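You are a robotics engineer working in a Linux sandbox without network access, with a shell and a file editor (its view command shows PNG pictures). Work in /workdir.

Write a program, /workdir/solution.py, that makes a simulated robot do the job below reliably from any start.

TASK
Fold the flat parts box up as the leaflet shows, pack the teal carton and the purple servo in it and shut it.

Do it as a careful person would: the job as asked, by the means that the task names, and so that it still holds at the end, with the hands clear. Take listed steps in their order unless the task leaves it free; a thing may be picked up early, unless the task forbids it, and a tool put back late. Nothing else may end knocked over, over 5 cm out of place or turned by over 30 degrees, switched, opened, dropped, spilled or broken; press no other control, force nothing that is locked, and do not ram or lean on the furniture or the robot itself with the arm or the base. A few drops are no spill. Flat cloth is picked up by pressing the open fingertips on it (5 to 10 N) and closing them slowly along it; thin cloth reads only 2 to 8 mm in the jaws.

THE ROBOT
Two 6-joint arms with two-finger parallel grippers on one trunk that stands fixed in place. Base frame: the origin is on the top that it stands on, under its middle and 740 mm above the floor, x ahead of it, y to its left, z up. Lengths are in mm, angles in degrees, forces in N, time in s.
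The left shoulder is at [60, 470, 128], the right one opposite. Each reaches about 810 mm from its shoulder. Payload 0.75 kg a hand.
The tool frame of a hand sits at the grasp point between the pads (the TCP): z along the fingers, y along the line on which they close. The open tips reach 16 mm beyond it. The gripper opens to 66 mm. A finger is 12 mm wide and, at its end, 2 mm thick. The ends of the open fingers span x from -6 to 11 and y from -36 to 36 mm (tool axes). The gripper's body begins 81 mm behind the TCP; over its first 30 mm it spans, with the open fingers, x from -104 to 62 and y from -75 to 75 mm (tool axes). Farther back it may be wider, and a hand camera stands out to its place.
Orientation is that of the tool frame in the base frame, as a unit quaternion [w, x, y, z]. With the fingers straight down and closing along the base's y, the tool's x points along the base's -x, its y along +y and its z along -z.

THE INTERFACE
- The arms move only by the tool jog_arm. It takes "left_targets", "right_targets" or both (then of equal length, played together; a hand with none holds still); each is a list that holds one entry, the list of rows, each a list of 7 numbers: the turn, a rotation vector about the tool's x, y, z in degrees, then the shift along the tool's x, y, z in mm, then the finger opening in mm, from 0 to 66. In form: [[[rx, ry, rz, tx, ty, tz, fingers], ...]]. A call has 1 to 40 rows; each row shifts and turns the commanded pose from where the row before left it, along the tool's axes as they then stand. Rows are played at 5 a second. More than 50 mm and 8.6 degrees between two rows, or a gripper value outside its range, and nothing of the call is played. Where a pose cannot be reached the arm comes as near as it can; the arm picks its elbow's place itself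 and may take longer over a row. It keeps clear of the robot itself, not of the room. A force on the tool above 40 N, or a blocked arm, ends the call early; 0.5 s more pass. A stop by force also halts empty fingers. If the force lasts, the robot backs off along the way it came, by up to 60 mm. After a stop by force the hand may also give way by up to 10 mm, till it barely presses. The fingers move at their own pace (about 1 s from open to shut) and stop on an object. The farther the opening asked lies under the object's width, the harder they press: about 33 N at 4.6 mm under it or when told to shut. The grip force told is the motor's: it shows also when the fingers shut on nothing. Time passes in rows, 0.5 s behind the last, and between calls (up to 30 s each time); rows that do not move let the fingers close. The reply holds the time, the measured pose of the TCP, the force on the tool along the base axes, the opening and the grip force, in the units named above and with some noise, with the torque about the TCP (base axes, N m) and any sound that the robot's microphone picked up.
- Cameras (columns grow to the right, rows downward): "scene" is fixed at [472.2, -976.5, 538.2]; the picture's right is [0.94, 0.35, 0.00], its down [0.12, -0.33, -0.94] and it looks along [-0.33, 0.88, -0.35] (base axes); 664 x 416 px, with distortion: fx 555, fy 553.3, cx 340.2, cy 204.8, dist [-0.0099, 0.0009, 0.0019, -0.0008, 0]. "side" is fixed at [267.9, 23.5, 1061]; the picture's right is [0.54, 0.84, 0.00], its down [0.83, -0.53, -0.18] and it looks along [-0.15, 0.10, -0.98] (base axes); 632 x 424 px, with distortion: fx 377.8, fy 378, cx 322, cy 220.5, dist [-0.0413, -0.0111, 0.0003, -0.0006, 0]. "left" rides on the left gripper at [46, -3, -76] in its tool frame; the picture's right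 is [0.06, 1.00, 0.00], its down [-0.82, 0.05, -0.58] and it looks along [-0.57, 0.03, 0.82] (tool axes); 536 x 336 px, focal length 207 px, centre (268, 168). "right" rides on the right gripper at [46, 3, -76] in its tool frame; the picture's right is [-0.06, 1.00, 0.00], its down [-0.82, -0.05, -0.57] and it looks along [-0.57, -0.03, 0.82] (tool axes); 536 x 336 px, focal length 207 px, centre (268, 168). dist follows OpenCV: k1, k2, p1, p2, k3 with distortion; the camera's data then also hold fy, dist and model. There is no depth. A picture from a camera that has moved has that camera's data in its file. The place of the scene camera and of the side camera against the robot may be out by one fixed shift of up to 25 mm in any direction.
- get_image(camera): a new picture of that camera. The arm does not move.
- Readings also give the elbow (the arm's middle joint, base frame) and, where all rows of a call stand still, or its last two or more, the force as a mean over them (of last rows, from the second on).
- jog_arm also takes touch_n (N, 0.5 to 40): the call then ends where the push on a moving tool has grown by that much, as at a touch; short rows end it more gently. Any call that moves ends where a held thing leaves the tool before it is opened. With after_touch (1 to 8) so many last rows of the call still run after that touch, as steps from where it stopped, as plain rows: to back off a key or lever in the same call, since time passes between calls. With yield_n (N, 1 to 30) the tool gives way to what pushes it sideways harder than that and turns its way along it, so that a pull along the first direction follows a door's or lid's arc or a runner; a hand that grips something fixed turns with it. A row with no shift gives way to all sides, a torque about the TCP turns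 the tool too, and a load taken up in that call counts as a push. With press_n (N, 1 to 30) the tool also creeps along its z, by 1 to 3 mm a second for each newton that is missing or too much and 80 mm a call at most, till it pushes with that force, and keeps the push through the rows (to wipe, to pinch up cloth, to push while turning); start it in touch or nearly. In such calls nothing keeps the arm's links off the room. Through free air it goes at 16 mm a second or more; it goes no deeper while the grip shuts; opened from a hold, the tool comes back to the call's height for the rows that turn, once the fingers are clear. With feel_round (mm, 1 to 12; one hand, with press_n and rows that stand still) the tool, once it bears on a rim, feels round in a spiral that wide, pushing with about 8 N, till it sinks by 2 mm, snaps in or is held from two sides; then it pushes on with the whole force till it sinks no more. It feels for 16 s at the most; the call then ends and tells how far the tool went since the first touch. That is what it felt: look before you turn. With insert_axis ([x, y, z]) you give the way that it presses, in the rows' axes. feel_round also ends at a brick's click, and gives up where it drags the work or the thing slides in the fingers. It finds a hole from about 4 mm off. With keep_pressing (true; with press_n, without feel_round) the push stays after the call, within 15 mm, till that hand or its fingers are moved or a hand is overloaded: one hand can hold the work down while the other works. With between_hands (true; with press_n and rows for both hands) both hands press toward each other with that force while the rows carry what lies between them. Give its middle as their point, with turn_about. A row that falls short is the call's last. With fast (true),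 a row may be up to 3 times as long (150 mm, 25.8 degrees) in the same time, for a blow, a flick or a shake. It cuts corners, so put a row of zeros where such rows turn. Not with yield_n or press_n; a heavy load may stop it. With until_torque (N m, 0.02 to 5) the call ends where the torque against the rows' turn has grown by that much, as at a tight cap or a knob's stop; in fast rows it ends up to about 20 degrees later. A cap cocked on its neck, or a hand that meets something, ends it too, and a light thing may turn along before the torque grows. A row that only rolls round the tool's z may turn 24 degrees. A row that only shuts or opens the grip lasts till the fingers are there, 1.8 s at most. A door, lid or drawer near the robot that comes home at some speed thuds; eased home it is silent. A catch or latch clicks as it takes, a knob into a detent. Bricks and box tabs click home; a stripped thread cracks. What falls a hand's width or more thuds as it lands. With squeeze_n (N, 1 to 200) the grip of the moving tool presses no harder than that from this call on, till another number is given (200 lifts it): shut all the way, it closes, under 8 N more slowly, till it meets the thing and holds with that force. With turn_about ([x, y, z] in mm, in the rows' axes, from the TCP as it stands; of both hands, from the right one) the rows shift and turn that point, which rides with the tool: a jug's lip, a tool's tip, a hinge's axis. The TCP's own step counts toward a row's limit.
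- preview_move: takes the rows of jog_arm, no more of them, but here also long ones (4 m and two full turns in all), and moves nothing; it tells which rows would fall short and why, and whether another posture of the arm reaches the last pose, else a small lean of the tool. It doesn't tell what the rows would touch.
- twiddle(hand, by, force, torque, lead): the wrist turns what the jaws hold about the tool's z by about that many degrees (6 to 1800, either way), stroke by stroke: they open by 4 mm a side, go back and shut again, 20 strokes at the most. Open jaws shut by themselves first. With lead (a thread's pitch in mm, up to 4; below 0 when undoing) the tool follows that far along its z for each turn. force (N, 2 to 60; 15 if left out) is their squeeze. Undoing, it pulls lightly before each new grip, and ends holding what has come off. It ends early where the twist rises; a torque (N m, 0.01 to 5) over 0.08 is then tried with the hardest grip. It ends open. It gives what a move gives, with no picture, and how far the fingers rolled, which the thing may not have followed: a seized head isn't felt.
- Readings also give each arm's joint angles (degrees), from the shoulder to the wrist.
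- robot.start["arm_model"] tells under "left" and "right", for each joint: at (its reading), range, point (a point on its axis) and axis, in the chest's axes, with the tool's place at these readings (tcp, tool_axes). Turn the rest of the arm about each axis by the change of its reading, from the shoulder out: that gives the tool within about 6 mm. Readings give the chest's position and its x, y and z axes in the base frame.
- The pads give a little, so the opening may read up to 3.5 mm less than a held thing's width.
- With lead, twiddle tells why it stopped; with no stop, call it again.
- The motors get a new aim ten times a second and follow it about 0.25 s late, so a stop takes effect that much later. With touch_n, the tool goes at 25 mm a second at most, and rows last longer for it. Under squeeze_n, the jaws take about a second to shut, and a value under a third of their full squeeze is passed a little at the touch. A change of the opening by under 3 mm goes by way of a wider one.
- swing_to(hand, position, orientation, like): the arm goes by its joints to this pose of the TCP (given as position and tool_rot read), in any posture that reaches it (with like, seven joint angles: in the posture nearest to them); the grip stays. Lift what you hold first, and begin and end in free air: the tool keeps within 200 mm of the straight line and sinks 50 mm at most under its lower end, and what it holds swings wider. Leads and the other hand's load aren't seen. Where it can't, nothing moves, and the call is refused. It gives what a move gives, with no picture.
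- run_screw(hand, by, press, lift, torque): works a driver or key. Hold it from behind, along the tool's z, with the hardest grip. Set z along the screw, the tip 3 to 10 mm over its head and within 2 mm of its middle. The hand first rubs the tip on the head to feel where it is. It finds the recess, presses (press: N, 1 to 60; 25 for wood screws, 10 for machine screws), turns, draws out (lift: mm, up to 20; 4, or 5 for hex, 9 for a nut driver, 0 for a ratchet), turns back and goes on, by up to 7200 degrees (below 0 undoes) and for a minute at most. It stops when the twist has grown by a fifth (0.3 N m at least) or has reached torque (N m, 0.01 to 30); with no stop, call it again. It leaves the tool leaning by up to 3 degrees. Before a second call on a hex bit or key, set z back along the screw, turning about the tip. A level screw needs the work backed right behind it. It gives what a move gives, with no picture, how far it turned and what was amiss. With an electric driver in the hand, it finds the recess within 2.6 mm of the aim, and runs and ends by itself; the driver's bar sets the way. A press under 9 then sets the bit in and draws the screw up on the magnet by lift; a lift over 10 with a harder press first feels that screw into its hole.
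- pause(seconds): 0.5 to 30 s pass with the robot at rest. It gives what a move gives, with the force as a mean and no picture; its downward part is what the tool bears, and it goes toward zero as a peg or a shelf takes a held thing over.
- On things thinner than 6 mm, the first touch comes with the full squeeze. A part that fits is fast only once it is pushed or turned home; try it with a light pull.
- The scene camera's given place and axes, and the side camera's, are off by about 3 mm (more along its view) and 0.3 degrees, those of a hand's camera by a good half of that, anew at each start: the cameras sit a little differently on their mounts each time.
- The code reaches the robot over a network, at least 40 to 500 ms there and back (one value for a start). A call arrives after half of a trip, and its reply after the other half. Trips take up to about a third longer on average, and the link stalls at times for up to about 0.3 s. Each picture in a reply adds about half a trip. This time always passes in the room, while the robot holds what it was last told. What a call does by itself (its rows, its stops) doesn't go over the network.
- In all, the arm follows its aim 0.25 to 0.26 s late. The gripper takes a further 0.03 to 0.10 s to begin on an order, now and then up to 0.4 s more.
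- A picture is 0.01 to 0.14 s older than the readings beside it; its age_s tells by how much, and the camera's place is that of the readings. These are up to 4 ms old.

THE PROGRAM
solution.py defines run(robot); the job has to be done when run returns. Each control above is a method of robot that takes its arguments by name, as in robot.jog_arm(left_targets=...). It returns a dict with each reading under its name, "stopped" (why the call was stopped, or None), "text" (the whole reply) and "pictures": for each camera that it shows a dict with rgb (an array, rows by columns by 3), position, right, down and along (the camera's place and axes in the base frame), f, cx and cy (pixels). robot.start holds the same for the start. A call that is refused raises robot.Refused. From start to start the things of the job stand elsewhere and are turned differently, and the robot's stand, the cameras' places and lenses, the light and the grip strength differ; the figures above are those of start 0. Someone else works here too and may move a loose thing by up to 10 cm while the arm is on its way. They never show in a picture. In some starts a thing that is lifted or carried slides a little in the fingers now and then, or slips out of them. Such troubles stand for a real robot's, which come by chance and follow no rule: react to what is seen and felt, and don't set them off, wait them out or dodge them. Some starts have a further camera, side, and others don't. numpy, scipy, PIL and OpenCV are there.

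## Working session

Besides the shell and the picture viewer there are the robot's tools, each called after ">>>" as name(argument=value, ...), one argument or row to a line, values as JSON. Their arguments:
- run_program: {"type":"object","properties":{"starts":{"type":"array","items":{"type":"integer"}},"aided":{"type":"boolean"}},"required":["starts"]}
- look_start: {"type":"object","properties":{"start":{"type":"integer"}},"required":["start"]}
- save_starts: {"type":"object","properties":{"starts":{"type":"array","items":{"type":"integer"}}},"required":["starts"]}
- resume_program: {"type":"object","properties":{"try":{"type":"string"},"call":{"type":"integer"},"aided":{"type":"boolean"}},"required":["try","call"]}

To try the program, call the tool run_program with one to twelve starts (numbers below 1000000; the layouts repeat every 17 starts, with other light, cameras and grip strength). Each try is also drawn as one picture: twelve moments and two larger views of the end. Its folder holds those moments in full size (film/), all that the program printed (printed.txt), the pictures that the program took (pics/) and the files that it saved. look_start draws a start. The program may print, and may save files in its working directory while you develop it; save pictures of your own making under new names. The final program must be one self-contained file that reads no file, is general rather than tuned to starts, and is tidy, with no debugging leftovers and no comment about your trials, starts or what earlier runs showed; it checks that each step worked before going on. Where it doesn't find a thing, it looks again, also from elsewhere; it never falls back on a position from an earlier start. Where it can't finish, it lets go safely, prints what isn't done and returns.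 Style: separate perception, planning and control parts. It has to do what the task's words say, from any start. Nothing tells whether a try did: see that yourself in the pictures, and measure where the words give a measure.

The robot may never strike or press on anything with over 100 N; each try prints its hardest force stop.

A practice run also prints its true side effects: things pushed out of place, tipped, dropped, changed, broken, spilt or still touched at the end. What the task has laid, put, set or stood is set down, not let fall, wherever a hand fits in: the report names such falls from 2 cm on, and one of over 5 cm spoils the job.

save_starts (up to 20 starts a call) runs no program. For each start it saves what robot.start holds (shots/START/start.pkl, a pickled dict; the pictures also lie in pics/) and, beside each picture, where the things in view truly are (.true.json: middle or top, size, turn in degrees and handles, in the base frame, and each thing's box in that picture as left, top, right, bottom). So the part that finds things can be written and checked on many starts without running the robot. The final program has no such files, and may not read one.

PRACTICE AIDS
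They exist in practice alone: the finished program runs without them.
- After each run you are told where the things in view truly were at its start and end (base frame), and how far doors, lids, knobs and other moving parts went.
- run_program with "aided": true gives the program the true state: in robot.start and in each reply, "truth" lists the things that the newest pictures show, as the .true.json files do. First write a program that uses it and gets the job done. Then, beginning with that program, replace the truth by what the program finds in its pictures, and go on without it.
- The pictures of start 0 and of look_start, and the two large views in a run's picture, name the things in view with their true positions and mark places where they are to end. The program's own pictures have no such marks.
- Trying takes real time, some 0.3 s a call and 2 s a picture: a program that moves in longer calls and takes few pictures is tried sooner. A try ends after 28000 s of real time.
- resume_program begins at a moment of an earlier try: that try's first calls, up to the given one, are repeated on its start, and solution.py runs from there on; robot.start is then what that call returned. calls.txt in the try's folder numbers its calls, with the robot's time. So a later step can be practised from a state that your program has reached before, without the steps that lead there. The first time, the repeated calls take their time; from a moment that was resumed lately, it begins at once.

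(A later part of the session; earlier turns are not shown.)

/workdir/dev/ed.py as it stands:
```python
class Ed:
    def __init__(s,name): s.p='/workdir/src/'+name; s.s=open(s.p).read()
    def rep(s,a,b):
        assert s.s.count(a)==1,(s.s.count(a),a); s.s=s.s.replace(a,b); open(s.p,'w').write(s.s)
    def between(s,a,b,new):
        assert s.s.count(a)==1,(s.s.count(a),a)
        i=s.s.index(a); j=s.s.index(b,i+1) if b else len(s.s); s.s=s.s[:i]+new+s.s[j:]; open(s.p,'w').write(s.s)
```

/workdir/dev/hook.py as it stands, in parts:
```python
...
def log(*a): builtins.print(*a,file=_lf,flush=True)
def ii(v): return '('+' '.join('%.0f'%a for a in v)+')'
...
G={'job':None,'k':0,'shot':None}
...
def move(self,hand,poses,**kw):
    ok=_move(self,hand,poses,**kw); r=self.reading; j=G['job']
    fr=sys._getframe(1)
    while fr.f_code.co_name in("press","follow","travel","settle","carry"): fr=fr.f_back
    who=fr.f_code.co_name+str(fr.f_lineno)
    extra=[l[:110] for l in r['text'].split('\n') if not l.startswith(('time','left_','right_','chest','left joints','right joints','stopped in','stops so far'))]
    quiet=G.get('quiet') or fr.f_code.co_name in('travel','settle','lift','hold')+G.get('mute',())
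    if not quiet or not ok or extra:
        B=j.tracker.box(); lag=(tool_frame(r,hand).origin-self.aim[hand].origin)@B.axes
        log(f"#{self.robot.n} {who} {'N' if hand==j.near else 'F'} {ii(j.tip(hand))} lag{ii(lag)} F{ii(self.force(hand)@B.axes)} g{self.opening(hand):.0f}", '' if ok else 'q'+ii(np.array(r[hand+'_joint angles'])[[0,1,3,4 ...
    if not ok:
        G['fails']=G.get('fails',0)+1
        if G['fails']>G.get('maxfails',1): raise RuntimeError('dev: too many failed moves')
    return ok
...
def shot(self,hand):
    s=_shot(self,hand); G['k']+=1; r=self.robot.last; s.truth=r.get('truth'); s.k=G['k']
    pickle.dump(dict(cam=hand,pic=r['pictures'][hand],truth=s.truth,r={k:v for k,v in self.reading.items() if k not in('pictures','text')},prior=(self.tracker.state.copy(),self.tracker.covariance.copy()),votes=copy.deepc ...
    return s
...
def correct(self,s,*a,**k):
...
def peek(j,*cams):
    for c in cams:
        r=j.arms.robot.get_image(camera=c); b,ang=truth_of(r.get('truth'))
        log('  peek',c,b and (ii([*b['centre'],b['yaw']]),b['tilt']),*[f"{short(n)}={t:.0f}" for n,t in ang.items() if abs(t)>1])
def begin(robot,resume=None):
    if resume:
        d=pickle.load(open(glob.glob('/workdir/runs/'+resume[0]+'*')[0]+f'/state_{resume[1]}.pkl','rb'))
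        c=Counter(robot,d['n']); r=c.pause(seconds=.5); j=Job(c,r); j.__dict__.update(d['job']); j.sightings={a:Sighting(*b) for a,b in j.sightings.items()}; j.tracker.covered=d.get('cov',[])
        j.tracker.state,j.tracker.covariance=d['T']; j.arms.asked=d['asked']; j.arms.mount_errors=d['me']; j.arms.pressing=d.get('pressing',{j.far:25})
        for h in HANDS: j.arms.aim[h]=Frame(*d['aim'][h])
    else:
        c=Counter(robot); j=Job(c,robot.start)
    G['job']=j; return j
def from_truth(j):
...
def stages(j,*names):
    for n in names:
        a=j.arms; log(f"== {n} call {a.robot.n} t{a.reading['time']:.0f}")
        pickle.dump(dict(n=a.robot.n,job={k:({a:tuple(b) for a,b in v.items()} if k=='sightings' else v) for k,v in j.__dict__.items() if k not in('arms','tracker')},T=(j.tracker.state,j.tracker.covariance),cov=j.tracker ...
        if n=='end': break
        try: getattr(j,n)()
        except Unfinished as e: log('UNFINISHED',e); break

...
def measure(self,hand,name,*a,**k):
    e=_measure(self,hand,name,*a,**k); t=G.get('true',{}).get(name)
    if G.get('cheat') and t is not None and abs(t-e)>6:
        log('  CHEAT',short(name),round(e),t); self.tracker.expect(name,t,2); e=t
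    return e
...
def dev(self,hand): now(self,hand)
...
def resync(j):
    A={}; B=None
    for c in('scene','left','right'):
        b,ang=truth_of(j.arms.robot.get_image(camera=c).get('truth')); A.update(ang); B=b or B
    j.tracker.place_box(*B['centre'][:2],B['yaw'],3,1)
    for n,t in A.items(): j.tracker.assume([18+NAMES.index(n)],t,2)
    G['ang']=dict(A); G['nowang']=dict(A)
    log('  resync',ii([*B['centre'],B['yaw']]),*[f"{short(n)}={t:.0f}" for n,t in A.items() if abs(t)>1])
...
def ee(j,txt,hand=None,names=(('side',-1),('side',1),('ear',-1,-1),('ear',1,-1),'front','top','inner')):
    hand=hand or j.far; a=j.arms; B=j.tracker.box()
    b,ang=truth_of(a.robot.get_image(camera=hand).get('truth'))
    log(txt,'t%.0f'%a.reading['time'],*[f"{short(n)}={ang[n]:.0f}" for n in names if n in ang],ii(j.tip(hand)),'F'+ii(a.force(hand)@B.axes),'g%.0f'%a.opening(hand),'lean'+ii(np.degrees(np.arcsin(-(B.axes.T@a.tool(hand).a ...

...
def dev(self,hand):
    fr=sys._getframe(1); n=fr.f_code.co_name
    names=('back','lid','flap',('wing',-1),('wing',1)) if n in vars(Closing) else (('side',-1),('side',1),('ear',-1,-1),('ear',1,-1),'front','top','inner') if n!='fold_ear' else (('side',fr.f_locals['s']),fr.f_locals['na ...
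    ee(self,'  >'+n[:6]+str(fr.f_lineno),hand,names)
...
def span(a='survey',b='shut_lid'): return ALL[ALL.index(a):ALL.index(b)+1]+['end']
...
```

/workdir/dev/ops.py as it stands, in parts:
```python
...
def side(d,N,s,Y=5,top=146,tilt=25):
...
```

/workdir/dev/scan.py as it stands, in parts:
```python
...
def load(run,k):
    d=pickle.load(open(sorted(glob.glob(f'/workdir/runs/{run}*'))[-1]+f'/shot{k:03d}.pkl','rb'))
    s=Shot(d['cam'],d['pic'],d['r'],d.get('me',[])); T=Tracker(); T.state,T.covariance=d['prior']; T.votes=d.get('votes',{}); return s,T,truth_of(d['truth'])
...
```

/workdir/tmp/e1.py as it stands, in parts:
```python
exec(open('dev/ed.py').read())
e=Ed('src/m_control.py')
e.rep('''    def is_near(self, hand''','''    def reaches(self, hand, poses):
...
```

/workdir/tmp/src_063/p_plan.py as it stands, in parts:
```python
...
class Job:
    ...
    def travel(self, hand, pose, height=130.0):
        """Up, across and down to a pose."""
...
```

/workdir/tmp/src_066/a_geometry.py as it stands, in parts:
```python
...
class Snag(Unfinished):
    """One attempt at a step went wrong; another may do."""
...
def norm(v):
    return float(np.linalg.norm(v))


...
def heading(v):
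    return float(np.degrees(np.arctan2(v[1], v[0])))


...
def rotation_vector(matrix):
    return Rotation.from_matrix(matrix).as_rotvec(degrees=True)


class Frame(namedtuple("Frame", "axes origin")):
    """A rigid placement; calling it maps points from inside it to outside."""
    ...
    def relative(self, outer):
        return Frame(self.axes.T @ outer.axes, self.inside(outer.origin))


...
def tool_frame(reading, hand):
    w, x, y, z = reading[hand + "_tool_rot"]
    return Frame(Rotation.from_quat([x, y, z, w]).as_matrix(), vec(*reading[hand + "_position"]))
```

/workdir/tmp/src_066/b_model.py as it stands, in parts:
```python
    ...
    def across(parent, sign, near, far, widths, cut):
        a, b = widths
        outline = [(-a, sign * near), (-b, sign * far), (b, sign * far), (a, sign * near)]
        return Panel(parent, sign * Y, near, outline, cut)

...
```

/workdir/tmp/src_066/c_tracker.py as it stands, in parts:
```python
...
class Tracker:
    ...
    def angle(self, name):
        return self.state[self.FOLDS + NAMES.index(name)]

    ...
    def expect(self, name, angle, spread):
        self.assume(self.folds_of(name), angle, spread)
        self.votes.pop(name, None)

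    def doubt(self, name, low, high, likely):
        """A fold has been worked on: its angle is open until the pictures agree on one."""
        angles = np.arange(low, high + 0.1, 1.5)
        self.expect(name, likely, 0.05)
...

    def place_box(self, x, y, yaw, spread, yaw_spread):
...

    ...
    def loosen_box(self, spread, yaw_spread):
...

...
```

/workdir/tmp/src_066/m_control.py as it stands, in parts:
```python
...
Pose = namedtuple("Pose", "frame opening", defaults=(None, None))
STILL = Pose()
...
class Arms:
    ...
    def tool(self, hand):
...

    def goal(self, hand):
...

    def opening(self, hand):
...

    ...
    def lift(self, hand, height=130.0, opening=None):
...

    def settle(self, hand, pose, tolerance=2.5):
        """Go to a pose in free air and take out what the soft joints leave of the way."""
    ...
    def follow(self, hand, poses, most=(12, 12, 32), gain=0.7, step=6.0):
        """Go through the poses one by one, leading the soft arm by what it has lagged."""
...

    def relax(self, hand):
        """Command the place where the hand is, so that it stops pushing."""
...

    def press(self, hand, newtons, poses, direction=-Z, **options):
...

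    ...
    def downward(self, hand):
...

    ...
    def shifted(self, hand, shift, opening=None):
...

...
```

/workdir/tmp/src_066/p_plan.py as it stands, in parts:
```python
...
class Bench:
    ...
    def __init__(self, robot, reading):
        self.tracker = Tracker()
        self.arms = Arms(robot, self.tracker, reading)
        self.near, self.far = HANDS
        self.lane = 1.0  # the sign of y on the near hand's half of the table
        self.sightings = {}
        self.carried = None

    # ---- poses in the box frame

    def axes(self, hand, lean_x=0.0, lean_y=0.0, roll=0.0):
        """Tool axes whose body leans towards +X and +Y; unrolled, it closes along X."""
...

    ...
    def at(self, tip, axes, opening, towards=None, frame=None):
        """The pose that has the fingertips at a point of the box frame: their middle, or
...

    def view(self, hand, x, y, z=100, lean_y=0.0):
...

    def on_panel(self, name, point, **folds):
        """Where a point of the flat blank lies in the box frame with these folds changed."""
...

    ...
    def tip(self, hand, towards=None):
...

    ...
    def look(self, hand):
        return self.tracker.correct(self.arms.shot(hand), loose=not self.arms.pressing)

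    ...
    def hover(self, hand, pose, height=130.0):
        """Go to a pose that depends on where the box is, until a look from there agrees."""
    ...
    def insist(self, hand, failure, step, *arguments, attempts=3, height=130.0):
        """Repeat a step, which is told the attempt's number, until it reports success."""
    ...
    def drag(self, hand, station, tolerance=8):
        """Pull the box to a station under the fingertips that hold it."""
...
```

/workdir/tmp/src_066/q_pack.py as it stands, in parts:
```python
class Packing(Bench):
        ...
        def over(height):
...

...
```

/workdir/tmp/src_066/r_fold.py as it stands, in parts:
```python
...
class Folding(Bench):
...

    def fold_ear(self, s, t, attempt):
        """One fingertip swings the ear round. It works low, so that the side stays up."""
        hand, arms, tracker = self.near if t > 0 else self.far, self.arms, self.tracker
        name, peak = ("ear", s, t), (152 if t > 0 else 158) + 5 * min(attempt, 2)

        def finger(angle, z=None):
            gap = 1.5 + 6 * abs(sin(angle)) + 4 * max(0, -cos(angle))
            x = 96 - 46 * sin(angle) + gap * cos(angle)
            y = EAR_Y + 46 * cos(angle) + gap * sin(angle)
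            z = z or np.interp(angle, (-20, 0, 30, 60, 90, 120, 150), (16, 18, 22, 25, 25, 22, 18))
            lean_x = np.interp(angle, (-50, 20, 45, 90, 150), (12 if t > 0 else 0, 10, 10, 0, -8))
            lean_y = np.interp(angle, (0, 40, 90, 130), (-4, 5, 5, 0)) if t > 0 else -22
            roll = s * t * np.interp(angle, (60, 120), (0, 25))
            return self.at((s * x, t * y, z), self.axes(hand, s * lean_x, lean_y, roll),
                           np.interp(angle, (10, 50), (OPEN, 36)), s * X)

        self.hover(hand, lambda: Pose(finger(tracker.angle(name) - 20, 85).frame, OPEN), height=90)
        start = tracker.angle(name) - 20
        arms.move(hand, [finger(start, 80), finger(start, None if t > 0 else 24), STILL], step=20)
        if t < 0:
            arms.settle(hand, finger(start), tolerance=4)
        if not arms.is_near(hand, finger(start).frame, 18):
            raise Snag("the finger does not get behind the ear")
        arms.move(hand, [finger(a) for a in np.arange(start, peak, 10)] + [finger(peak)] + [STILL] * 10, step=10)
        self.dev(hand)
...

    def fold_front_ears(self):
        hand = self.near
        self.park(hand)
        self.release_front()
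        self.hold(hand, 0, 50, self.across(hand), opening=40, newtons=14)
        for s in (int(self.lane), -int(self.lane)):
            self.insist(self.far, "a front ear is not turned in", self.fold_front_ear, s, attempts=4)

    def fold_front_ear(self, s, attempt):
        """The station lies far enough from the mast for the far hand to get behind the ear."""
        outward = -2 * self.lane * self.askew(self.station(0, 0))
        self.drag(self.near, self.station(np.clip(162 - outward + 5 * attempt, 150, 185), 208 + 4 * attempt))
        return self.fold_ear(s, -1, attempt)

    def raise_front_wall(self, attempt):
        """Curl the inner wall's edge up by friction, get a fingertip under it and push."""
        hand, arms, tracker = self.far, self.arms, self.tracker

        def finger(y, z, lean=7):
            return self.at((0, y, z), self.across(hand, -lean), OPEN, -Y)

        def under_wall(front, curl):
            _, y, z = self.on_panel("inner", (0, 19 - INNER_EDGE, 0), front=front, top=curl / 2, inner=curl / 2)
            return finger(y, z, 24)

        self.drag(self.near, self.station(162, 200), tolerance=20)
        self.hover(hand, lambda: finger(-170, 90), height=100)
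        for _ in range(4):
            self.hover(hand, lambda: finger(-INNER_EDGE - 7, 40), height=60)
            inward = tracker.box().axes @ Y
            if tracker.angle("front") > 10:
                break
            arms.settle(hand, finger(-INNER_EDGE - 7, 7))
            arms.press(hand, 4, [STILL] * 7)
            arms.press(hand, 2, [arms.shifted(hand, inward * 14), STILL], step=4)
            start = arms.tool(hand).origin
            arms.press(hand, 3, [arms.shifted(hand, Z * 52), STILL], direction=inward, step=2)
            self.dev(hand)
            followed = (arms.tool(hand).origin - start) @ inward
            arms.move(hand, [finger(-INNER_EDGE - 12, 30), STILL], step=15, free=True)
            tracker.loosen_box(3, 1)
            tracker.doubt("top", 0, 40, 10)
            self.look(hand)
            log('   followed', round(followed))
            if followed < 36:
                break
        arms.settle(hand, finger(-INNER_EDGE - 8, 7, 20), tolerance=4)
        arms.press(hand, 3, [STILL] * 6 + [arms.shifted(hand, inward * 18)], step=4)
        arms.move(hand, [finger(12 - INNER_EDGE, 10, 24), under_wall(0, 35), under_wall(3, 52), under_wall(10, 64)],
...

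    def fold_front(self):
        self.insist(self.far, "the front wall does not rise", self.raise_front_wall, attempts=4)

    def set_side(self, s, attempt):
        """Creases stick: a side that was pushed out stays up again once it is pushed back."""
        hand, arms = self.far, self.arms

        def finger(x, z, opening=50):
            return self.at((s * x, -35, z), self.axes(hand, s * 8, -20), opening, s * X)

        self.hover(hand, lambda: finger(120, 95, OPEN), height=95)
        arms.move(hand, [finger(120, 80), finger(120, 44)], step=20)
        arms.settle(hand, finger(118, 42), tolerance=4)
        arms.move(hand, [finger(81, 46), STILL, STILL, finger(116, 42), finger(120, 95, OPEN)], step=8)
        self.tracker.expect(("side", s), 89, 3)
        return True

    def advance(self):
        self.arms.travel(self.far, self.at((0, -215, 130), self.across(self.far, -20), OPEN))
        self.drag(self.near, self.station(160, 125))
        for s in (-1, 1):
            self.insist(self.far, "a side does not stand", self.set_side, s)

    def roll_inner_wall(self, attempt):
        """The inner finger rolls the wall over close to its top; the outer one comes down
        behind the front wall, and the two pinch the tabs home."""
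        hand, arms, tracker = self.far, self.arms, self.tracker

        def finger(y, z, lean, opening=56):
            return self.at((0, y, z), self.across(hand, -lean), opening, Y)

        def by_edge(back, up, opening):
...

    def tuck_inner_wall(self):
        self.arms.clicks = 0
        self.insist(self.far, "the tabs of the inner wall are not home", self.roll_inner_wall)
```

```bash
cd /workdir; sed -i "s#Ed('src/#Ed('#" tmp/e1.py; python3 tmp/e1.py; cat > tmp/e2.py <<'EOF'
exec(open('dev/ed.py').read())
e=Ed('r_fold.py')
e.between('    def fold_ear(self','        self.hover(hand, lambda: Pose(finger(tracker','''    def behind_ear(self, s, t, angle, z=None, frame=None):
        """One fingertip behind an ear at this angle. It works low, so that the side stays up."""
        gap = 1.5 + 6 * abs(sin(angle)) + 4 * max(0, -cos(angle))
        x = 96 - 46 * sin(angle) + gap * cos(angle)
        y = EAR_Y + 46 * cos(angle) + gap * sin(angle)
        z = z or np.interp(angle, (-20, 0, 30, 60, 90, 120, 150), (16, 18, 22, 25, 25, 22, 18))
        lean_x = np.interp(angle, (-50, 20, 45, 90, 150), (12 if t > 0 else 0, 10, 10, 0, -8))
        lean_y = np.interp(angle, (0, 40, 90, 130), (-4, 5, 5, 0)) if t > 0 else -22
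        roll = s * t * np.interp(angle, (60, 120), (0, 25))
        return self.at((s * x, t * y, z), self.axes(self.near if t > 0 else self.far, s * lean_x, lean_y, roll),
                       np.interp(angle, (10, 50), (OPEN, 36)), s * X, frame)

    def fold_ear(self, s, t, attempt):
        hand, arms, tracker = self.near if t > 0 else self.far, self.arms, self.tracker
        name, peak = ("ear", s, t), (152 if t > 0 else 158) + 5 * min(attempt, 2)

        def finger(angle, z=None):
            return self.behind_ear(s, t, angle, z)

''')
e.between('    def fold_front_ear(self','    def fold_front(self)','''    def fold_front_ear(self, s, attempt):
        """Bring the box far enough from the mast for the far hand to get behind the ear."""
        box, start = self.tracker.box(), self.tracker.angle(("ear", s, -1)) - 20
        for x in range(160, 211, 10):
            station = self.station(x, 208)
            tight = Frame(box.axes, station.origin - vec(1, self.lane, 0) * (8 + 3 * attempt))
            if self.arms.reaches(self.far, [self.behind_ear(s, -1, start, 85, tight)]
                                 + [self.behind_ear(s, -1, start + more, None, tight) for more in (0, 15, 30)]):
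                break
        log('   station', x)
        self.drag(self.near, station)
        return self.fold_ear(s, -1, attempt)

    def before_wall(self, y, z, lean=7):
        return self.at((0, y, z), self.across(self.far, -lean), OPEN, -Y)

    def curl_inner_wall(self, attempt):
        """A fingertip bears against the edge, takes it up by friction and bends it over."""
        hand, arms, tracker = self.far, self.arms, self.tracker
        self.drag(self.near, self.station(np.clip(tracker.state[0], 165, 190), 200), tolerance=20)
        self.hover(hand, lambda: self.before_wall(-170, 90), height=90)
        if max(tracker.angle("inner"), tracker.angle("front")) > 14:
            return True
        self.hover(hand, lambda: self.before_wall(-INNER_EDGE - 7, 40), height=60)
        inward = tracker.box().axes @ Y
        arms.settle(hand, self.before_wall(-INNER_EDGE - 7, 7))
        arms.press(hand, 4, [STILL] * 7)
        arms.press(hand, 2, [arms.shifted(hand, inward * (14 + 2 * attempt)), STILL], step=4)
        arms.press(hand, 3, [arms.shifted(hand, Z * 38), arms.shifted(hand, Z * 52 + inward * 28), STILL, STILL],
                   direction=inward, step=2.2, keep_pressing=True)
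        self.dev(hand)
        arms.move(hand, [self.before_wall(-INNER_EDGE - 12, 50), self.before_wall(-INNER_EDGE - 5, 100), STILL],
                  step=15, free=True)
        tracker.loosen_box(3, 1)
        tracker.expect("top", 3, 3)
        tracker.doubt("inner", -2, 60, 15)
        return self.measure(hand, "inner", [lambda: self.before_wall(-170, 90)]) + tracker.angle("top") > 16

    def raise_front_wall(self, attempt):
        """Get a fingertip under the curled inner wall and push the front wall up."""
        hand, arms, tracker, finger = self.far, self.arms, self.tracker, self.before_wall

        def under_wall(front, curl):
            _, y, z = self.on_panel("inner", (0, 19 - INNER_EDGE, 0), front=front, top=curl / 2, inner=curl / 2)
            return finger(y, z, 24)

        self.insist(hand, "the edge of the inner wall does not come up", self.curl_inner_wall, attempts=5)
        self.hover(hand, lambda: finger(-INNER_EDGE - 12, 50, 20), height=60)
        arms.settle(hand, finger(-INNER_EDGE - 8, 7, 20), tolerance=4)
        arms.press(hand, 3, [STILL] * 6 + [arms.shifted(hand, tracker.box().axes @ Y * 18)], step=4)
        arms.move(hand, [finger(12 - INNER_EDGE, 10, 24), under_wall(0, 35), under_wall(3, 52), under_wall(10, 64)],
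                  step=4, turn_step=2)
        arms.move(hand, [under_wall(a, 66) for a in (20, 30, 40, 50, 60, 70, 79)] + [STILL] * 8, step=6)
        self.dev(hand)
        arms.move(hand, [under_wall(70, 50), finger(-150, 100, 20), finger(-160, 130, 20), STILL], step=20)
        tracker.loosen_box(4, 1)
        tracker.expect("top", 3, 3)
        tracker.expect("inner", tracker.angle("inner"), 6)
        tracker.doubt("front", -2, 95, 45)
        return self.measure(hand, "front", [self.view(hand, 0, -150, 140, -10)]) > 30

''')
e.rep('self.raise_front_wall, attempts=4','self.raise_front_wall')
e.between('    def roll_inner_wall(self',None,'''    def astride(self, y, z, lean, opening=56):
        """The far hand's inner fingertip at this point, with the outer one behind it."""
        return self.at((0, y, z), self.across(self.far, -lean), opening, Y)

    def tip_inner_wall(self):
        """Right the front wall, so that the inner wall points into the tray."""
        hand, arms, tracker = self.far, self.arms, self.tracker

        def by_edge(back, up, opening):
            _, y, z = self.on_panel("inner", (0, -INNER_EDGE - 4, 0))
            return self.astride(y - back, z + up, 30, opening)

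        def behind_wall(angle):
            return self.astride(-WALL_Y - 92 * cos(angle), 92 * sin(angle), 30, 16 if angle < 65 else 50)

        def on_front(angle, out=0, up=0):
            _, y, z = self.on_panel("front", (0, -WALL_Y - 46, 0), front=angle)
            return self.at((0, y - out, z + up), self.across(hand, -30), OPEN, -Y)

        if tracker.angle("top") + tracker.angle("inner") < 70:
            self.hover(hand, lambda: by_edge(10, 30, OPEN), height=135)
            arms.settle(hand, by_edge(18, 10, 16), tolerance=4)
            arms.follow(hand, [by_edge(16, -12, 16), by_edge(8, -26, 16)]
                        + [behind_wall(a) for a in np.linspace(min(tracker.angle("front") + 8, 70), 75, 3)])
            arms.follow(hand, [self.astride(-85, 88, 25), self.astride(-76, 84, 23), self.astride(-68, 78, 22),
                               self.astride(-61, 70, 20), self.astride(-57, 62, 18)])
        else:
            self.hover(hand, lambda: on_front(tracker.angle("front"), 22, 60), height=135)
            arms.settle(hand, on_front(tracker.angle("front"), 18, 14), tolerance=4)
            arms.follow(hand, [on_front(tracker.angle("front"), 14, 0)]
                        + [on_front(a) for a in np.linspace(tracker.angle("front"), 88, 4)]
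                        + [self.astride(-40, 68, 22, 48), self.astride(-48, 58, 18, 42)])
        self.dev(hand)

    def close_double_wall(self):
        """The inner finger rolls the wall down while the outer one backs the front wall; then
        they pinch the two together at the foot, where the tabs have to slide over the floor."""
        hand, arms = self.far, self.arms
        for y in (-54, -49, -45):
            for _ in range(3):
                if self.tip(hand, Y)[2] > 48:
                    arms.follow(hand, [self.astride(y, self.tip(hand, Y)[2] - 14, 14, 58)], most=(8, 8, 32))
            self.dev(hand)
            if self.tip(hand, Y)[2] < 54:
                break
            arms.relax(hand)
            arms.follow(hand, [self.astride(y, 76, 14, 58), self.astride(y + 5, 74, 14, 58)])
        else:
            return False
        arms.follow(hand, [self.astride(-53, 38, 10, 48), self.astride(-54, 28, 6, 38)], most=(8, 6, 15))
        self.dev(hand)
        for z in (17, 7, 5):
            arms.follow(hand, [self.astride(-53, z, z / 8, 34)], most=(8, 4, 32))
            self.dev(hand)
        arms.relax(hand)
        arms.move(hand, [self.astride(y, self.tip(hand)[2], 0, 87 + y) for y in range(-57, -78, -4)]
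                  + [Pose(None, 0), STILL])
        self.dev(hand)
        if arms.clicks < 2:
            arms.move(hand, [STILL, Pose(None, 0), STILL], squeeze_n=5)
            self.dev(hand)
        arms.relax(hand)
        arms.move(hand, [Pose(None, 40), STILL, STILL], squeeze_n=200)
        return True

    def wall_is_shut(self):
        """Look whether the double wall has stayed shut or has sprung open again."""
        tracker = self.tracker
        tracker.loosen_box(4, 1.5)
        tracker.covered = [("ear", s, -1) for s in (-1, 1)]
        tracker.choose(self.arms.shot(self.far), [{"front": (90, 1), "top": (80, 1), "inner": (100, 1)},
                                                  {"front": (50, 5), "top": (35, 8), "inner": (68, 6)},
                                                  {"front": (50, 5), "top": (56, 6), "inner": (50, 12)}])
        return tracker.angle("front") > 80

    def seat_tabs(self):
        """Press on the wall's top until both tabs have clicked into the floor."""
        hand, arms = self.far, self.arms
        for x in (0, 22, -22):
            if arms.clicks >= 2:
                break
            self.hover(hand, self.view(hand, x, -75, 110, -8), height=110)
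            arms.settle(hand, self.view(hand, x, -75, 70, -8)(), tolerance=4)
            for newtons in (8, 16, 22):
                if arms.clicks < 2:
                    arms.press(hand, newtons, [STILL] * 8, arms.downward(hand))
            self.dev(hand)
            arms.lift(hand, 130)
        return arms.clicks >= 2

    def roll_inner_wall(self, attempt):
        self.tip_inner_wall()
        self.close_double_wall()
        self.arms.lift(self.far, 120, OPEN)
        return self.wall_is_shut() and self.seat_tabs()

    def tuck_inner_wall(self):
        self.arms.clicks = 0
        self.insist(self.far, "the tabs of the inner wall are not home", self.roll_inner_wall, attempts=4)
''')
EOF
python3 tmp/e2.py
cat >> dev/hook.py <<'EOF'
def auto(robot):
    """resume from whichever saved state matches the moment"""
    best=None
    for f in glob.glob('/workdir/runs/*/state_*.pkl'):
        if int(f.split('/')[3][:3])<66: continue
        d=pickle.load(open(f,'rb'))
        if 'sig' in d: e=abs(d['sig'][0]-robot.start['time'])/20+norm(np.subtract(d['sig'][1],robot.start['left_position']+robot.start['right_position']))
        else: e=10+sum(norm(d['aim'][h][1]-robot.start[h+'_position']) for h in HANDS)
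        if best is None or e<best[0]: best=(e,f)
    log('auto',best); p=best[1].split('/'); st=p[4][6:-4]
    return begin(robot,(p[3],st)),st
EOF
sed -i "s/pickle.dump(dict(n=a.robot.n,job=/pickle.dump(dict(sig=(a.reading['time'],list(a.reading['left_position'])+list(a.reading['right_position'])),n=a.robot.n,job=/" dev/hook.py
cat > solution.py <<'EOF'
exec(open('/workdir/dev/hook.py').read())
def run(robot):
    G['maxfails']=6; G['quiet']=1
    j=begin(robot,('066_start44','fold_front') if robot.start['time']<400 else ('066_start38','tuck_inner_wall'))
    stages(j,*span('fold_front' if robot.start['time']<400 else 'tuck_inner_wall','tuck_inner_wall')); peek(j,'scene')
EOF
python3 -c "exec(open('dev/hook.py').read())"; rm -f log.txt
```

```text
(no output)
```

>>> resume_program(
  try="066_start44",
  call=183,
  aided=true,
)

```text
start 44: the program ran to its end; ended at 461 s after 73 calls; force stops 2, the hardest at 55 N; side effects: post box is still touched; picture: runs/067_start44/film.png
truly, at the start (base frame, mm): flat parts box middle [100.0, -156.0, 2.0], turned -177.0 degrees; teal carton middle [80.0, 209.0, 8.0], turned -31.0 degrees; flat parts box inside top [100.0, -157.0, 3.0], turned -177.0 degrees; purple servo middle [123.0, 84.0, 10.0], turned -149.0 degrees; box leaflet middle [481.0, -187.0, 133.0], turned -102.0 degrees; flat parts box left side middle [220.0, -150.0, 2.0], turned to 0.0 degrees (shut 90.0, open 0.0); red t-shirt middle [337.0, 247.0, 40.0]; flat parts box left back ear middle [225.0, -258.0, 2.0], turned to 0.0 degrees (shut 90.0, open 0.0); flat parts box left front ear middle [216.0, -43.0, 2.0], turned to -0.0 degrees (shut 90.0, open 0.0); white basket middle [325.0, 265.0, 30.0], turned -90.0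 degrees; flat parts box left lid wing middle [219.0, -370.0, 2.0], turned to 0.0 degrees (shut 90.0, open 0.0); flat parts box back wall middle [105.0, -266.0, 2.0], turned to -0.0 degrees (shut 90.0, open 0.0); flat parts box front wall middle [95.0, -45.0, 2.0], turned to -0.0 degrees (shut 90.0, open 0.0); flat parts box wall top middle [94.0, -13.0, 2.0], turned to -0.0 degrees (shut 90.0, open 0.0); flat parts box inner wall middle [92.0, 19.0, 2.0], turned to -0.0 degrees (shut 90.0, open 0.0); flat parts box lid middle [109.0, -372.0, 2.0], turned to 0.0 degrees (shut 90.0, open 0.0)
truly, at the end (base frame, mm): flat parts box middle [186.0, -223.0, 2.0], turned 177.0 degrees; teal carton middle [80.0, 209.0, 8.0], turned -31.0 degrees; flat parts box inside top [186.0, -225.0, 3.0], turned 177.0 degrees; purple servo middle [15.0, 297.0, 10.0], turned 97.0 degrees; flat parts box back wall middle [180.0, -334.0, 2.0], turned to 0.1 degrees (shut 90.0, open 0.0); flat parts box right back ear middle [75.0, -322.0, 30.0], turned to -26.8 degrees (shut 90.0, open 0.0); flat parts box left back ear middle [249.0, -305.0, 35.0], turned to 90.2 degrees (shut 90.0, open 0.0); flat parts box right front ear middle [124.0, -127.0, 31.0], turned to 59.6 degrees (shut 90.0, open 0.0); flat parts box right side middle [94.0, -218.0, 31.0], turned to 88.8 degrees (shut 90.0, open 0.0); flat parts box wall top middle [194.0, -80.0, 2.0], turned to -0.3 degrees (shut 90.0, open 0.0); flat parts box front wall middle [192.0, -113.0, 2.0], turned to 0.5 degrees (shut 90.0, open 0.0); flat parts box lid middle [174.0, -439.0, 2.0], turned to -0.1 degrees (shut 90.0, open 0.0); flat parts box inner wall middle [196.0, -49.0, 2.0], turned to -0.8 degrees (shut 90.0, open 0.0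); flat parts box left front ear middle [258.0, -150.0, 35.0], turned to 91.7 degrees (shut 90.0, open 0.0); flat parts box right lid wing middle [64.0, -437.0, 2.0], turned to 0.1 degrees (shut 90.0, open 0.0); flat parts box left side middle [283.0, -229.0, 30.0], turned to 79.4 degrees (shut 90.0, open 0.0)
truly, parts that move: flat parts box left side turns from 90 (shut) to 0 (open) degrees: 0 at the start, 0 to 161.8 on the way, 79.4 at the end; flat parts box left back ear turns from 90 (shut) to 0 (open) degrees: 0 at the start, -78.9 to 162.3 on the way, 90.2 at the end; flat parts box left front ear turns from 90 (shut) to 0 (open) degrees: -0 at the start, -78.9 to 163 on the way, 91.7 at the end; flat parts box left lid wing turns from 90 (shut) to 0 (open) degrees: 0 at the start, 0 to 0.2 on the way, 0.2 at the end; flat parts box back wall turns from 90 (shut) to 0 (open) degrees: -0 at the start, -2 to 0.3 on the way, 0.1 at the end; flat parts box front wall turns from 90 (shut) to 0 (open) degrees: -0 at the start, -0 to 1.9 on the way, 0.5 at the end; flat parts box wall top turns from 90 (shut) to 0 (open) degrees: -0 at the start, -0.6 to 0.2 on the way, -0.3 at the end; flat parts box inner wall turns from 90 (shut) to 0 (open) degrees: -0 at the start, -0.8 to -0 on the way, -0.8 at the end
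```

```bash
cd /workdir; cat > dev/C <<'EOF'
#!/bin/bash
# compact log: dev/C RUNGLOB [from-stage]
for r in /workdir/runs/$1*; do echo "# $(basename $r)"; sed -n "/== ${2:-}/,\$p" $r/log.txt | sed 's/  */ /g; s/ [es][-+][-+]*=[-0-9]*\(\/[-0-9]*\)\?\(\[[-0-9]*\]\)\?//g' | cut -c1-${W:-150} | head -${N:-200}; done
EOF
chmod +x dev/C; dev/C 067
```

```text
# 067_start44
== fold_front call 184 t331
 L1l 23/61 (172 -205 184) T(176 -206 -176)
 L2l 10/29 (172 -205 184) T(176 -206 -176)
#194 curl_inner_wall1569 F (2 -96 38) lag(0 0 0) F(0 -13 0) g66 q(82 64 17 -7 100 83) left hand out of reach, approached as far as the arm can: row 33
 >curl_i1571 t353 front=-0 top=0 inner=-0 (2 -96 38) F(0 -13 0) g66 lean(6 0) T(177 -206 2 -176 0)
 L3l 20/48 (174 -204 184) T(177 -206 -176) inner=-0/-2[2]
 L4l 37/84 (172 -205 184) T(177 -206 -176) inner=-0/-2[4]
 L5l 39/99 (171 -205 184) T(177 -206 -176)
 L6l 19/53 (172 -205 184) T(177 -205 -176)
 >curl_i1571 t378 front=-0 top=-1 inner=-1 (-3 -113 53) F(1 -19 -2) g66 lean(-0 -7) T(179 -211 2 -177 0)
 L7l 18/44 (173 -208 183) T(179 -211 -178) inner=-1/-2[2]
 L8l 37/84 (172 -208 183) T(179 -210 -178) inner=-1/-2[4]
 L9l 39/97 (172 -208 183) T(179 -210 -178)
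 L10l 18/50 (172 -208 183) T(179 -210 -178)
 >curl_i1571 t402 front=-0 top=-1 inner=-1 (-1 -117 53) F(2 -20 -2) g66 lean(-0 -7) T(181 -217 2 -179 0)
 L11l 18/44 (174 -213 182) T(181 -217 -179) inner=-1/-2[2]
 L12l 37/85 (174 -213 182) T(181 -217 -179) inner=-1/-2[3]
 L13l 39/96 (175 -213 182) T(181 -217 -179)
 L14l 19/50 (175 -213 182) T(181 -216 -179)
 >curl_i1571 t428 front=1 top=-0 inner=-1 (-2 -106 53) F(3 -22 -3) g66 lean(-0 -7) T(183 -221 2 179 0)
 L15l 18/45 (177 -216 181) T(183 -221 179) inner=-1/-2[2]
 L16l 37/83 (177 -216 180) T(183 -220 179) inner=-1/-2[4]
 L17l 39/96 (177 -216 180) T(183 -220 179)
 L18l 17/49 (177 -216 180) T(183 -220 179)
 >curl_i1571 t454 front=0 top=-0 inner=-1 (-0 -103 52) F(5 -23 -3) g66 lean(-0 -7) T(186 -224 2 177 0)
 L19l 15/41 (172 -218 180) T(186 -224 177) inner=-1/-2[-1]
 L20l 39/93 (176 -219 180) T(186 -223 177) inner=-1/-2[-0]
UNFINISHED the edge of the inner wall does not come up
 peek scene ('(186 -223 2 177)', 0)
```

```bash
cd /workdir; cat > solution.py <<'EOF'
exec(open('/workdir/dev/hook.py').read())
def run(robot):
    G['maxfails']=6; G['quiet']=1
    j=begin(robot,('066_start44','fold_front'))
    hand,arms,tracker=j.far,j.arms,j.tracker
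    def say(t): ee(j,t,hand,('front','top','inner')); log('      tip',np.round(j.tip(hand,-Y),1),'lead',ii((arms.goal(hand).origin-arms.tool(hand).origin)@tracker.box().axes))
    j.hover(hand, lambda: j.before_wall(-170, 90), height=90)
    j.hover(hand, lambda: j.before_wall(-INNER_EDGE - 7, 40), height=60)
    inward = tracker.box().axes @ Y
    arms.settle(hand, j.before_wall(-INNER_EDGE - 7, 7)); say('settle')
    arms.press(hand, 4, [STILL] * 7); say('down')
    arms.press(hand, 2, [arms.shifted(hand, inward * 14), STILL], step=4); say('slide')
    for k in range(6):
        arms.press(hand, 3, [arms.shifted(hand, Z * 6)], direction=inward, step=2, keep_pressing=True); say('rise')
EOF

```

```text
(no output)
```

>>> resume_program(
  try="066_start44",
  call=183,
  aided=true,
)

```text
start 44: the program ran to its end; ended at 358 s after 25 calls; force stops 0; side effects: post box back is still touched; picture: runs/068_start44/film.png
truly, at the start (base frame, mm): flat parts box middle [100.0, -156.0, 2.0], turned -177.0 degrees; teal carton middle [80.0, 209.0, 8.0], turned -31.0 degrees; flat parts box inside top [100.0, -157.0, 3.0], turned -177.0 degrees; purple servo middle [123.0, 84.0, 10.0], turned -149.0 degrees; box leaflet middle [481.0, -187.0, 133.0], turned -102.0 degrees; flat parts box left side middle [220.0, -150.0, 2.0], turned to 0.0 degrees (shut 90.0, open 0.0); red t-shirt middle [337.0, 247.0, 40.0]; flat parts box left back ear middle [225.0, -258.0, 2.0], turned to 0.0 degrees (shut 90.0, open 0.0); flat parts box left front ear middle [216.0, -43.0, 2.0], turned to -0.0 degrees (shut 90.0, open 0.0); white basket middle [325.0, 265.0, 30.0], turned -90.0 degrees; flat parts box left lid wing middle [219.0, -370.0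, 2.0], turned to 0.0 degrees (shut 90.0, open 0.0); flat parts box back wall middle [105.0, -266.0, 2.0], turned to -0.0 degrees (shut 90.0, open 0.0); flat parts box front wall middle [95.0, -45.0, 2.0], turned to -0.0 degrees (shut 90.0, open 0.0); flat parts box wall top middle [94.0, -13.0, 2.0], turned to -0.0 degrees (shut 90.0, open 0.0); flat parts box inner wall middle [92.0, 19.0, 2.0], turned to -0.0 degrees (shut 90.0, open 0.0); flat parts box lid middle [109.0, -372.0, 2.0], turned to 0.0 degrees (shut 90.0, open 0.0)
truly, at the end (base frame, mm): flat parts box middle [177.0, -206.0, 2.0], turned -176.0 degrees; teal carton middle [80.0, 209.0, 8.0], turned -31.0 degrees; flat parts box inside top [177.0, -208.0, 3.0], turned -176.0 degrees; purple servo middle [15.0, 297.0, 10.0], turned 97.0 degrees; flat parts box back wall middle [184.0, -317.0, 2.0], turned to 0.0 degrees (shut 90.0, open 0.0); flat parts box wall top middle [167.0, -63.0, 2.0], turned to 0.4 degrees (shut 90.0, open 0.0); flat parts box front wall middle [169.0, -96.0, 2.0], turned to -0.0 degrees (shut 90.0, open 0.0); flat parts box inner wall middle [165.0, -32.0, 2.0], turned to -0.0 degrees (shut 90.0, open 0.0); flat parts box right back ear middle [79.0, -318.0, 30.0], turned to -26.7 degrees (shut 90.0, open 0.0); flat parts box right front ear middle [104.0, -118.0, 31.0], turned to 59.8 degrees (shut 90.0, open 0.0); flat parts box left front ear middle [239.0, -125.0, 36.0], turned to 91.9 degrees (shut 90.0, open 0.0); flat parts box left back ear middle [250.0, -280.0, 35.0], turned to 90.3 degrees (shut 90.0, open 0.0); flat parts box lid middle [191.0, -422.0, 2.0], turned to -0.0 degrees (shut 90.0, open 0.0); flat parts box right side middle [85.0, -212.0, 31.0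], turned to 89.3 degrees (shut 90.0, open 0.0); flat parts box right lid wing middle [82.0, -433.0, 2.0], turned to 0.1 degrees (shut 90.0, open 0.0); flat parts box left side middle [273.0, -200.0, 30.0], turned to 79.3 degrees (shut 90.0, open 0.0)
truly, parts that move: flat parts box left side turns from 90 (shut) to 0 (open) degrees: 0 at the start, 0 to 79.3 on the way, 79.3 at the end; flat parts box left back ear turns from 90 (shut) to 0 (open) degrees: 0 at the start, 0 to 90.3 on the way, 90.3 at the end; flat parts box left front ear turns from 90 (shut) to 0 (open) degrees: -0 at the start, -0 to 91.9 on the way, 91.9 at the end; flat parts box left lid wing turns from 90 (shut) to 0 (open) degrees: 0 at the start, 0 to 0 on the way, 0 at the end; flat parts box back wall turns from 90 (shut) to 0 (open) degrees: -0 at the start, -0 to -0 on the way, 0 at the end; flat parts box front wall turns from 90 (shut) to 0 (open) degrees: -0 at the start, -0.1 to -0 on the way, -0 at the end; flat parts box wall top turns from 90 (shut) to 0 (open) degrees: -0 at the start, -0 to 0.4 on the way, 0.4 at the end; flat parts box inner wall turns from 90 (shut) to 0 (open) degrees: -0 at the start, -0 to -0 on the way, -0 at the end
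```

```bash
cd /workdir; dev/C 068 | head -1; cut -c1-150 runs/068*/log.txt; ls runs/068*/pics | head -30
```

```text
# 068_start44
  L1l  24/62 (173 -205 184) T(176 -206 -176) s-=79/77 e--=92/86 e-+=90/94 s+=89/79 e+-=60/91 e++=-27/99
  L2l  10/28 (172 -205 184) T(176 -206 -176) e--=92/86 s+=89/79 e+-=60/91 e++=-27/99
settle t341 front=-0 top=0 inner=-0 (-4 -179 9) F(0 -14 1) g66 lean(6 0) T(176 -206 2 -176 0)
      tip [  -4.9 -212.2    9. ] lead (3 1 2)
down t344 front=-0 top=0 inner=-0 (-4 -177 2) F(0 -2 10) g65 lean(6 -1) T(176 -206 2 -176 0)
      tip [  -4.2 -209.3    1.8] lead (2 -1 -4)
slide t346 front=-0 top=0 inner=-0 (-5 -168 3) F(1 -22 8) g66 lean(6 0) T(177 -207 2 -176 0)
      tip [  -5.3 -201.2    3. ] lead (3 4 -4)
rise t348 front=-0 top=0 inner=-0 (-5 -168 3) F(0 -12 0) g66 lean(6 0) T(177 -207 2 -176 0)
      tip [  -5.3 -201.3    3.1] lead (3 4 2)
rise t350 front=-0 top=0 inner=-0 (-3 -161 10) F(1 -15 0) g66 lean(6 0) T(177 -207 2 -176 0)
      tip [  -3.3 -193.5    9.6] lead (1 4 1)
rise t352 front=-0 top=0 inner=-0 (-2 -154 15) F(0 -17 0) g66 lean(6 0) T(177 -206 2 -176 0)
      tip [  -2.4 -186.7   14.7] lead (1 4 2)
rise t354 front=-0 top=0 inner=-0 (-1 -146 20) F(2 -18 -0) g66 lean(6 0) T(177 -206 2 -176 0)
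      tip [  -1.4 -179.1   19.7] lead (0 4 3)
rise t356 front=-0 top=0 inner=-0 (-0 -139 25) F(0 -18 -1) g66 lean(6 0) T(177 -206 2 -176 0)
      tip [  -0.6 -171.8   25.1] lead (-0 4 3)
rise t357 front=-0 top=0 inner=-0 (1 -133 29) F(2 -18 -1) g66 lean(6 0) T(177 -206 2 -176 0)
      tip [   0.3 -165.5   29.2] lead (-1 4 5)
219_left.json
219_left.png
222_left.json
222_left.png
224_left.json
224_left.png
228_left.json
228_left.png
230_left.json
230_left.png
232_left.json
232_left.png
235_left.json
235_left.png
237_left.json
237_left.png
239_left.json
239_left.png
241_left.json
241_left.png
243_left.json
243_left.png
245_left.json
245_left.png
```

```bash
cd /workdir; cat > tmp/e3.py <<'EOF'
exec(open('dev/ed.py').read())
e=Ed('r_fold.py')
e.between('    def before_wall(self','    def set_side(','''    def on_side_wall(self, z, opening, x=SIDE_X, frame=None):
        """The near hand's grip on the side that faces the mast."""
        return self.at((-self.lane * x, 30, z), self.axes(self.near, 0, 10), opening, frame=frame)

    def grip_side(self, attempt):
        hand, arms, tracker = self.near, self.arms, self.tracker

        def over(z, opening):
            return self.on_side_wall(z, opening, SIDE_X + 35 * cos(tracker.angle(("side", -self.lane))))

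        arms.lift(hand, 95)
        tracker.loosen_box(8, 2)
        self.hover(hand, lambda: over(95, OPEN), height=95)
        arms.settle(hand, over(70, 54))
        arms.follow(hand, [over(24, 54)], step=15)
        arms.move(hand, [Pose(None, 0), STILL])
        self.dev(hand)
        if not 1 < arms.opening(hand) < 8 or self.tip(hand)[2] > 40:
            raise Snag("the fingers missed the side")
        tracker.state[:3] += tracker.box().axes @ X * (self.tip(hand)[0] + self.lane * SIDE_X)
        tracker.expect(("side", -self.lane), 90, 2)
        self.grip_height = self.tip(hand)[2]
        return True

    def carry_box(self, station):
        """Move the box by its gripped side."""
        poses = [self.on_side_wall(self.grip_height + up, 0, frame=station) for up in (3, 3, -1)]
        self.arms.follow(self.near, poses, step=15)
        self.tracker.place_box(*station.origin[:2], heading(station.axes[:, 0]), 6, 3)

    def raise_front_wall(self, attempt):
        """The near hand lifts the box, so that a far fingertip gets under the inner wall's
        edge. That finger curls the inner wall and pushes the front wall up."""
        hand, arms, tracker = self.far, self.arms, self.tracker

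        def finger(y, z, lean=26):
            return self.at((0, y, z), self.across(hand, -lean), OPEN, -Y)

        def under_wall(front, curl):
            _, y, z = self.on_panel("inner", (0, 19 - INNER_EDGE, 0), front=front, top=0, inner=curl)
            return finger(y, z)

        self.carry_box(self.station(160, 190))
        self.hover(hand, lambda: finger(-190, 90, 10), height=90)
        self.hover(hand, lambda: finger(-INNER_EDGE - 14, 45), height=60)
        arms.settle(hand, finger(-INNER_EDGE - 14, 8), tolerance=3)
        self.dev(hand)
        arms.move(self.near, [arms.shifted(self.near, Z * 36), STILL], step=10)
        self.dev(hand)
        arms.follow(hand, [finger(4 - INNER_EDGE, 4), finger(9 + 2 * attempt - INNER_EDGE, 4)])
        self.dev(hand)
        arms.move(self.near, [arms.shifted(self.near, -Z * 36), STILL], step=10)
        self.dev(hand)
        arms.move(hand, [finger(14 - INNER_EDGE, 12), under_wall(0, 35), under_wall(3, 52), under_wall(10, 60)],
                  step=4, turn_step=2)
        self.dev(hand)
        arms.move(hand, [under_wall(a, 60) for a in (20, 30, 40, 50, 60, 70, 76)] + [STILL] * 8, step=6)
        self.dev(hand)
        arms.move(hand, [under_wall(70, 40), finger(-150, 100, 20), finger(-160, 130, 20), STILL], step=20)
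        tracker.loosen_box(4, 2)
        tracker.expect("top", 3, 3)
        tracker.expect("inner", 15, 10)
        tracker.doubt("front", -2, 95, 45)
        return self.measure(hand, "front", [self.view(hand, 0, -150, 140, -10)]) > 30

    def fold_front(self):
        self.arms.travel(self.far, self.at((0, -190, 130), self.across(self.far, -10), OPEN))
        self.insist(self.near, "the box cannot be taken by its side", self.grip_side)
        self.insist(self.far, "the front wall does not rise", self.raise_front_wall, attempts=4)

''')
e.between('    def advance(self)','    def astride','''    def advance(self):
        self.arms.travel(self.far, self.at((0, -215, 130), self.across(self.far, -20), OPEN))
        self.carry_box(self.station(160, 125))
        self.insist(self.far, "a side does not stand", self.set_side, int(self.lane))

''')
e=Ed('p_plan.py')
e.rep('''        return self.tracker.correct(self.arms.shot(hand), loose=not self.arms.pressing)''','''        held = self.arms.pressing or self.arms.asked[self.near] == 0
        return self.tracker.correct(self.arms.shot(hand), loose=not held)''')
e.rep('''        self.carried = None

''','''        self.carried = None
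        self.grip_height = 0.0

''')
EOF
python3 tmp/e3.py
python3 - <<'EOF'
s=open('/workdir/dev/hook.py').read()
s=s.replace("        for h in HANDS: j.arms.aim[h]=Frame(*d['aim'][h])\n","""        for h in HANDS:
            j.arms.aim[h]=Frame(*d['aim'][h]); off=j.arms.aim[h].relative(tool_frame(r,h))
            if norm(off.origin)>14 or norm(rotation_vector(off.axes))>4: log('reaim',h,ii(off.origin),ii(rotation_vector(off.axes))); j.arms.aim[h]=tool_frame(r,h)
""")
open('/workdir/dev/hook.py','w').write(s)
EOF
cat > solution.py <<'EOF'
exec(open('/workdir/dev/hook.py').read())
def run(robot):
    G['maxfails']=4; G['quiet']=1
    j=begin(robot,('066_start44','fold_front')); resync(j)
    stages(j,*span('fold_front','tuck_inner_wall')); peek(j,'scene')
EOF
python3 -c "exec(open('dev/hook.py').read())"; rm -f log.txt
```

```text
(no output)
```

>>> resume_program(
  try="066_start44",
  call=183,
  aided=true,
)

```text
start 44: the program ran to its end; ended at 481 s after 106 calls; force stops 0; side effects: post box right side is still touched; picture: runs/069_start44/film.png
truly, at the start (base frame, mm): flat parts box middle [100.0, -156.0, 2.0], turned -177.0 degrees; teal carton middle [80.0, 209.0, 8.0], turned -31.0 degrees; flat parts box inside top [100.0, -157.0, 3.0], turned -177.0 degrees; purple servo middle [123.0, 84.0, 10.0], turned -149.0 degrees; box leaflet middle [481.0, -187.0, 133.0], turned -102.0 degrees; flat parts box left side middle [220.0, -150.0, 2.0], turned to 0.0 degrees (shut 90.0, open 0.0); red t-shirt middle [337.0, 247.0, 40.0]; flat parts box left back ear middle [225.0, -258.0, 2.0], turned to 0.0 degrees (shut 90.0, open 0.0); flat parts box left front ear middle [216.0, -43.0, 2.0], turned to -0.0 degrees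 (shut 90.0, open 0.0); white basket middle [325.0, 265.0, 30.0], turned -90.0 degrees; flat parts box left lid wing middle [219.0, -370.0, 2.0], turned to 0.0 degrees (shut 90.0, open 0.0); flat parts box back wall middle [105.0, -266.0, 2.0], turned to -0.0 degrees (shut 90.0, open 0.0); flat parts box front wall middle [95.0, -45.0, 2.0], turned to -0.0 degrees (shut 90.0, open 0.0); flat parts box wall top middle [94.0, -13.0, 2.0], turned to -0.0 degrees (shut 90.0, open 0.0); flat parts box inner wall middle [92.0, 19.0, 2.0], turned to -0.0 degrees (shut 90.0, open 0.0); flat parts box lid middle [109.0, -372.0, 2.0], turned to 0.0 degrees (shut 90.0, open 0.0)
truly, at the end (base frame, mm): flat parts box middle [160.0, -194.0, 4.0], turned -178.0 degrees; teal carton middle [80.0, 209.0, 8.0], turned -31.0 degrees; flat parts box inside top [161.0, -195.0, 6.0], turned -178.0 degrees; purple servo middle [15.0, 297.0, 10.0], turned 97.0 degrees; flat parts box right side middle [69.0, -198.0, 34.0], turned to 89.5 degrees (shut 90.0, open 0.0); flat parts box right back ear middle [59.0, -303.0, 30.0], turned to -26.9 degrees (shut 90.0, open 0.0); flat parts box inner wall middle [155.0, -30.0, 37.0], turned to 0.2 degrees (shut 90.0, open 0.0); flat parts box back wall middle [164.0, -304.0, 2.0], turned to 2.1 degrees (shut 90.0, open 0.0); flat parts box right front ear middle [91.0, -104.0, 37.0], turned to 59.8 degrees (shut 90.0, open 0.0); flat parts box wall top middle [156.0, -52.0, 14.0], turned to 42.3 degrees (shut 90.0, open 0.0); flat parts box front wall middle [157.0, -83.0, 9.0], turned to 1.6 degrees (shut 90.0, open 0.0); flat parts box left front ear middle [226.0, -115.0, 41.0], turned to 91.7 degrees (shut 90.0, open 0.0); flat parts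 box left back ear middle [231.0, -271.0, 35.0], turned to 90.2 degrees (shut 90.0, open 0.0); flat parts box right lid wing middle [59.0, -417.0, 2.0], turned to -0.2 degrees (shut 90.0, open 0.0); flat parts box left side middle [257.0, -191.0, 33.0], turned to 79.5 degrees (shut 90.0, open 0.0); flat parts box lid middle [168.0, -410.0, 2.0], turned to 0.2 degrees (shut 90.0, open 0.0)
truly, parts that move: flat parts box left side turns from 90 (shut) to 0 (open) degrees: 0 at the start, 0 to 79.5 on the way, 79.5 at the end; flat parts box left back ear turns from 90 (shut) to 0 (open) degrees: 0 at the start, 0 to 90.3 on the way, 90.2 at the end; flat parts box left front ear turns from 90 (shut) to 0 (open) degrees: -0 at the start, -0 to 91.9 on the way, 91.7 at the end; flat parts box left lid wing turns from 90 (shut) to 0 (open) degrees: 0 at the start, 0 to 0 on the way, 0 at the end; flat parts box back wall turns from 90 (shut) to 0 (open) degrees: -0 at the start, -3 to 2.9 on the way, 2.1 at the end; flat parts box front wall turns from 90 (shut) to 0 (open) degrees: -0 at the start, -1.4 to 10.5 on the way, 1.6 at the end; flat parts box wall top turns from 90 (shut) to 0 (open) degrees: -0 at the start, -0 to 51.3 on the way, 42.3 at the end; flat parts box inner wall turns from 90 (shut) to 0 (open) degrees: -0 at the start, -0.6 to 13.8 on the way, 0.2 at the end
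```

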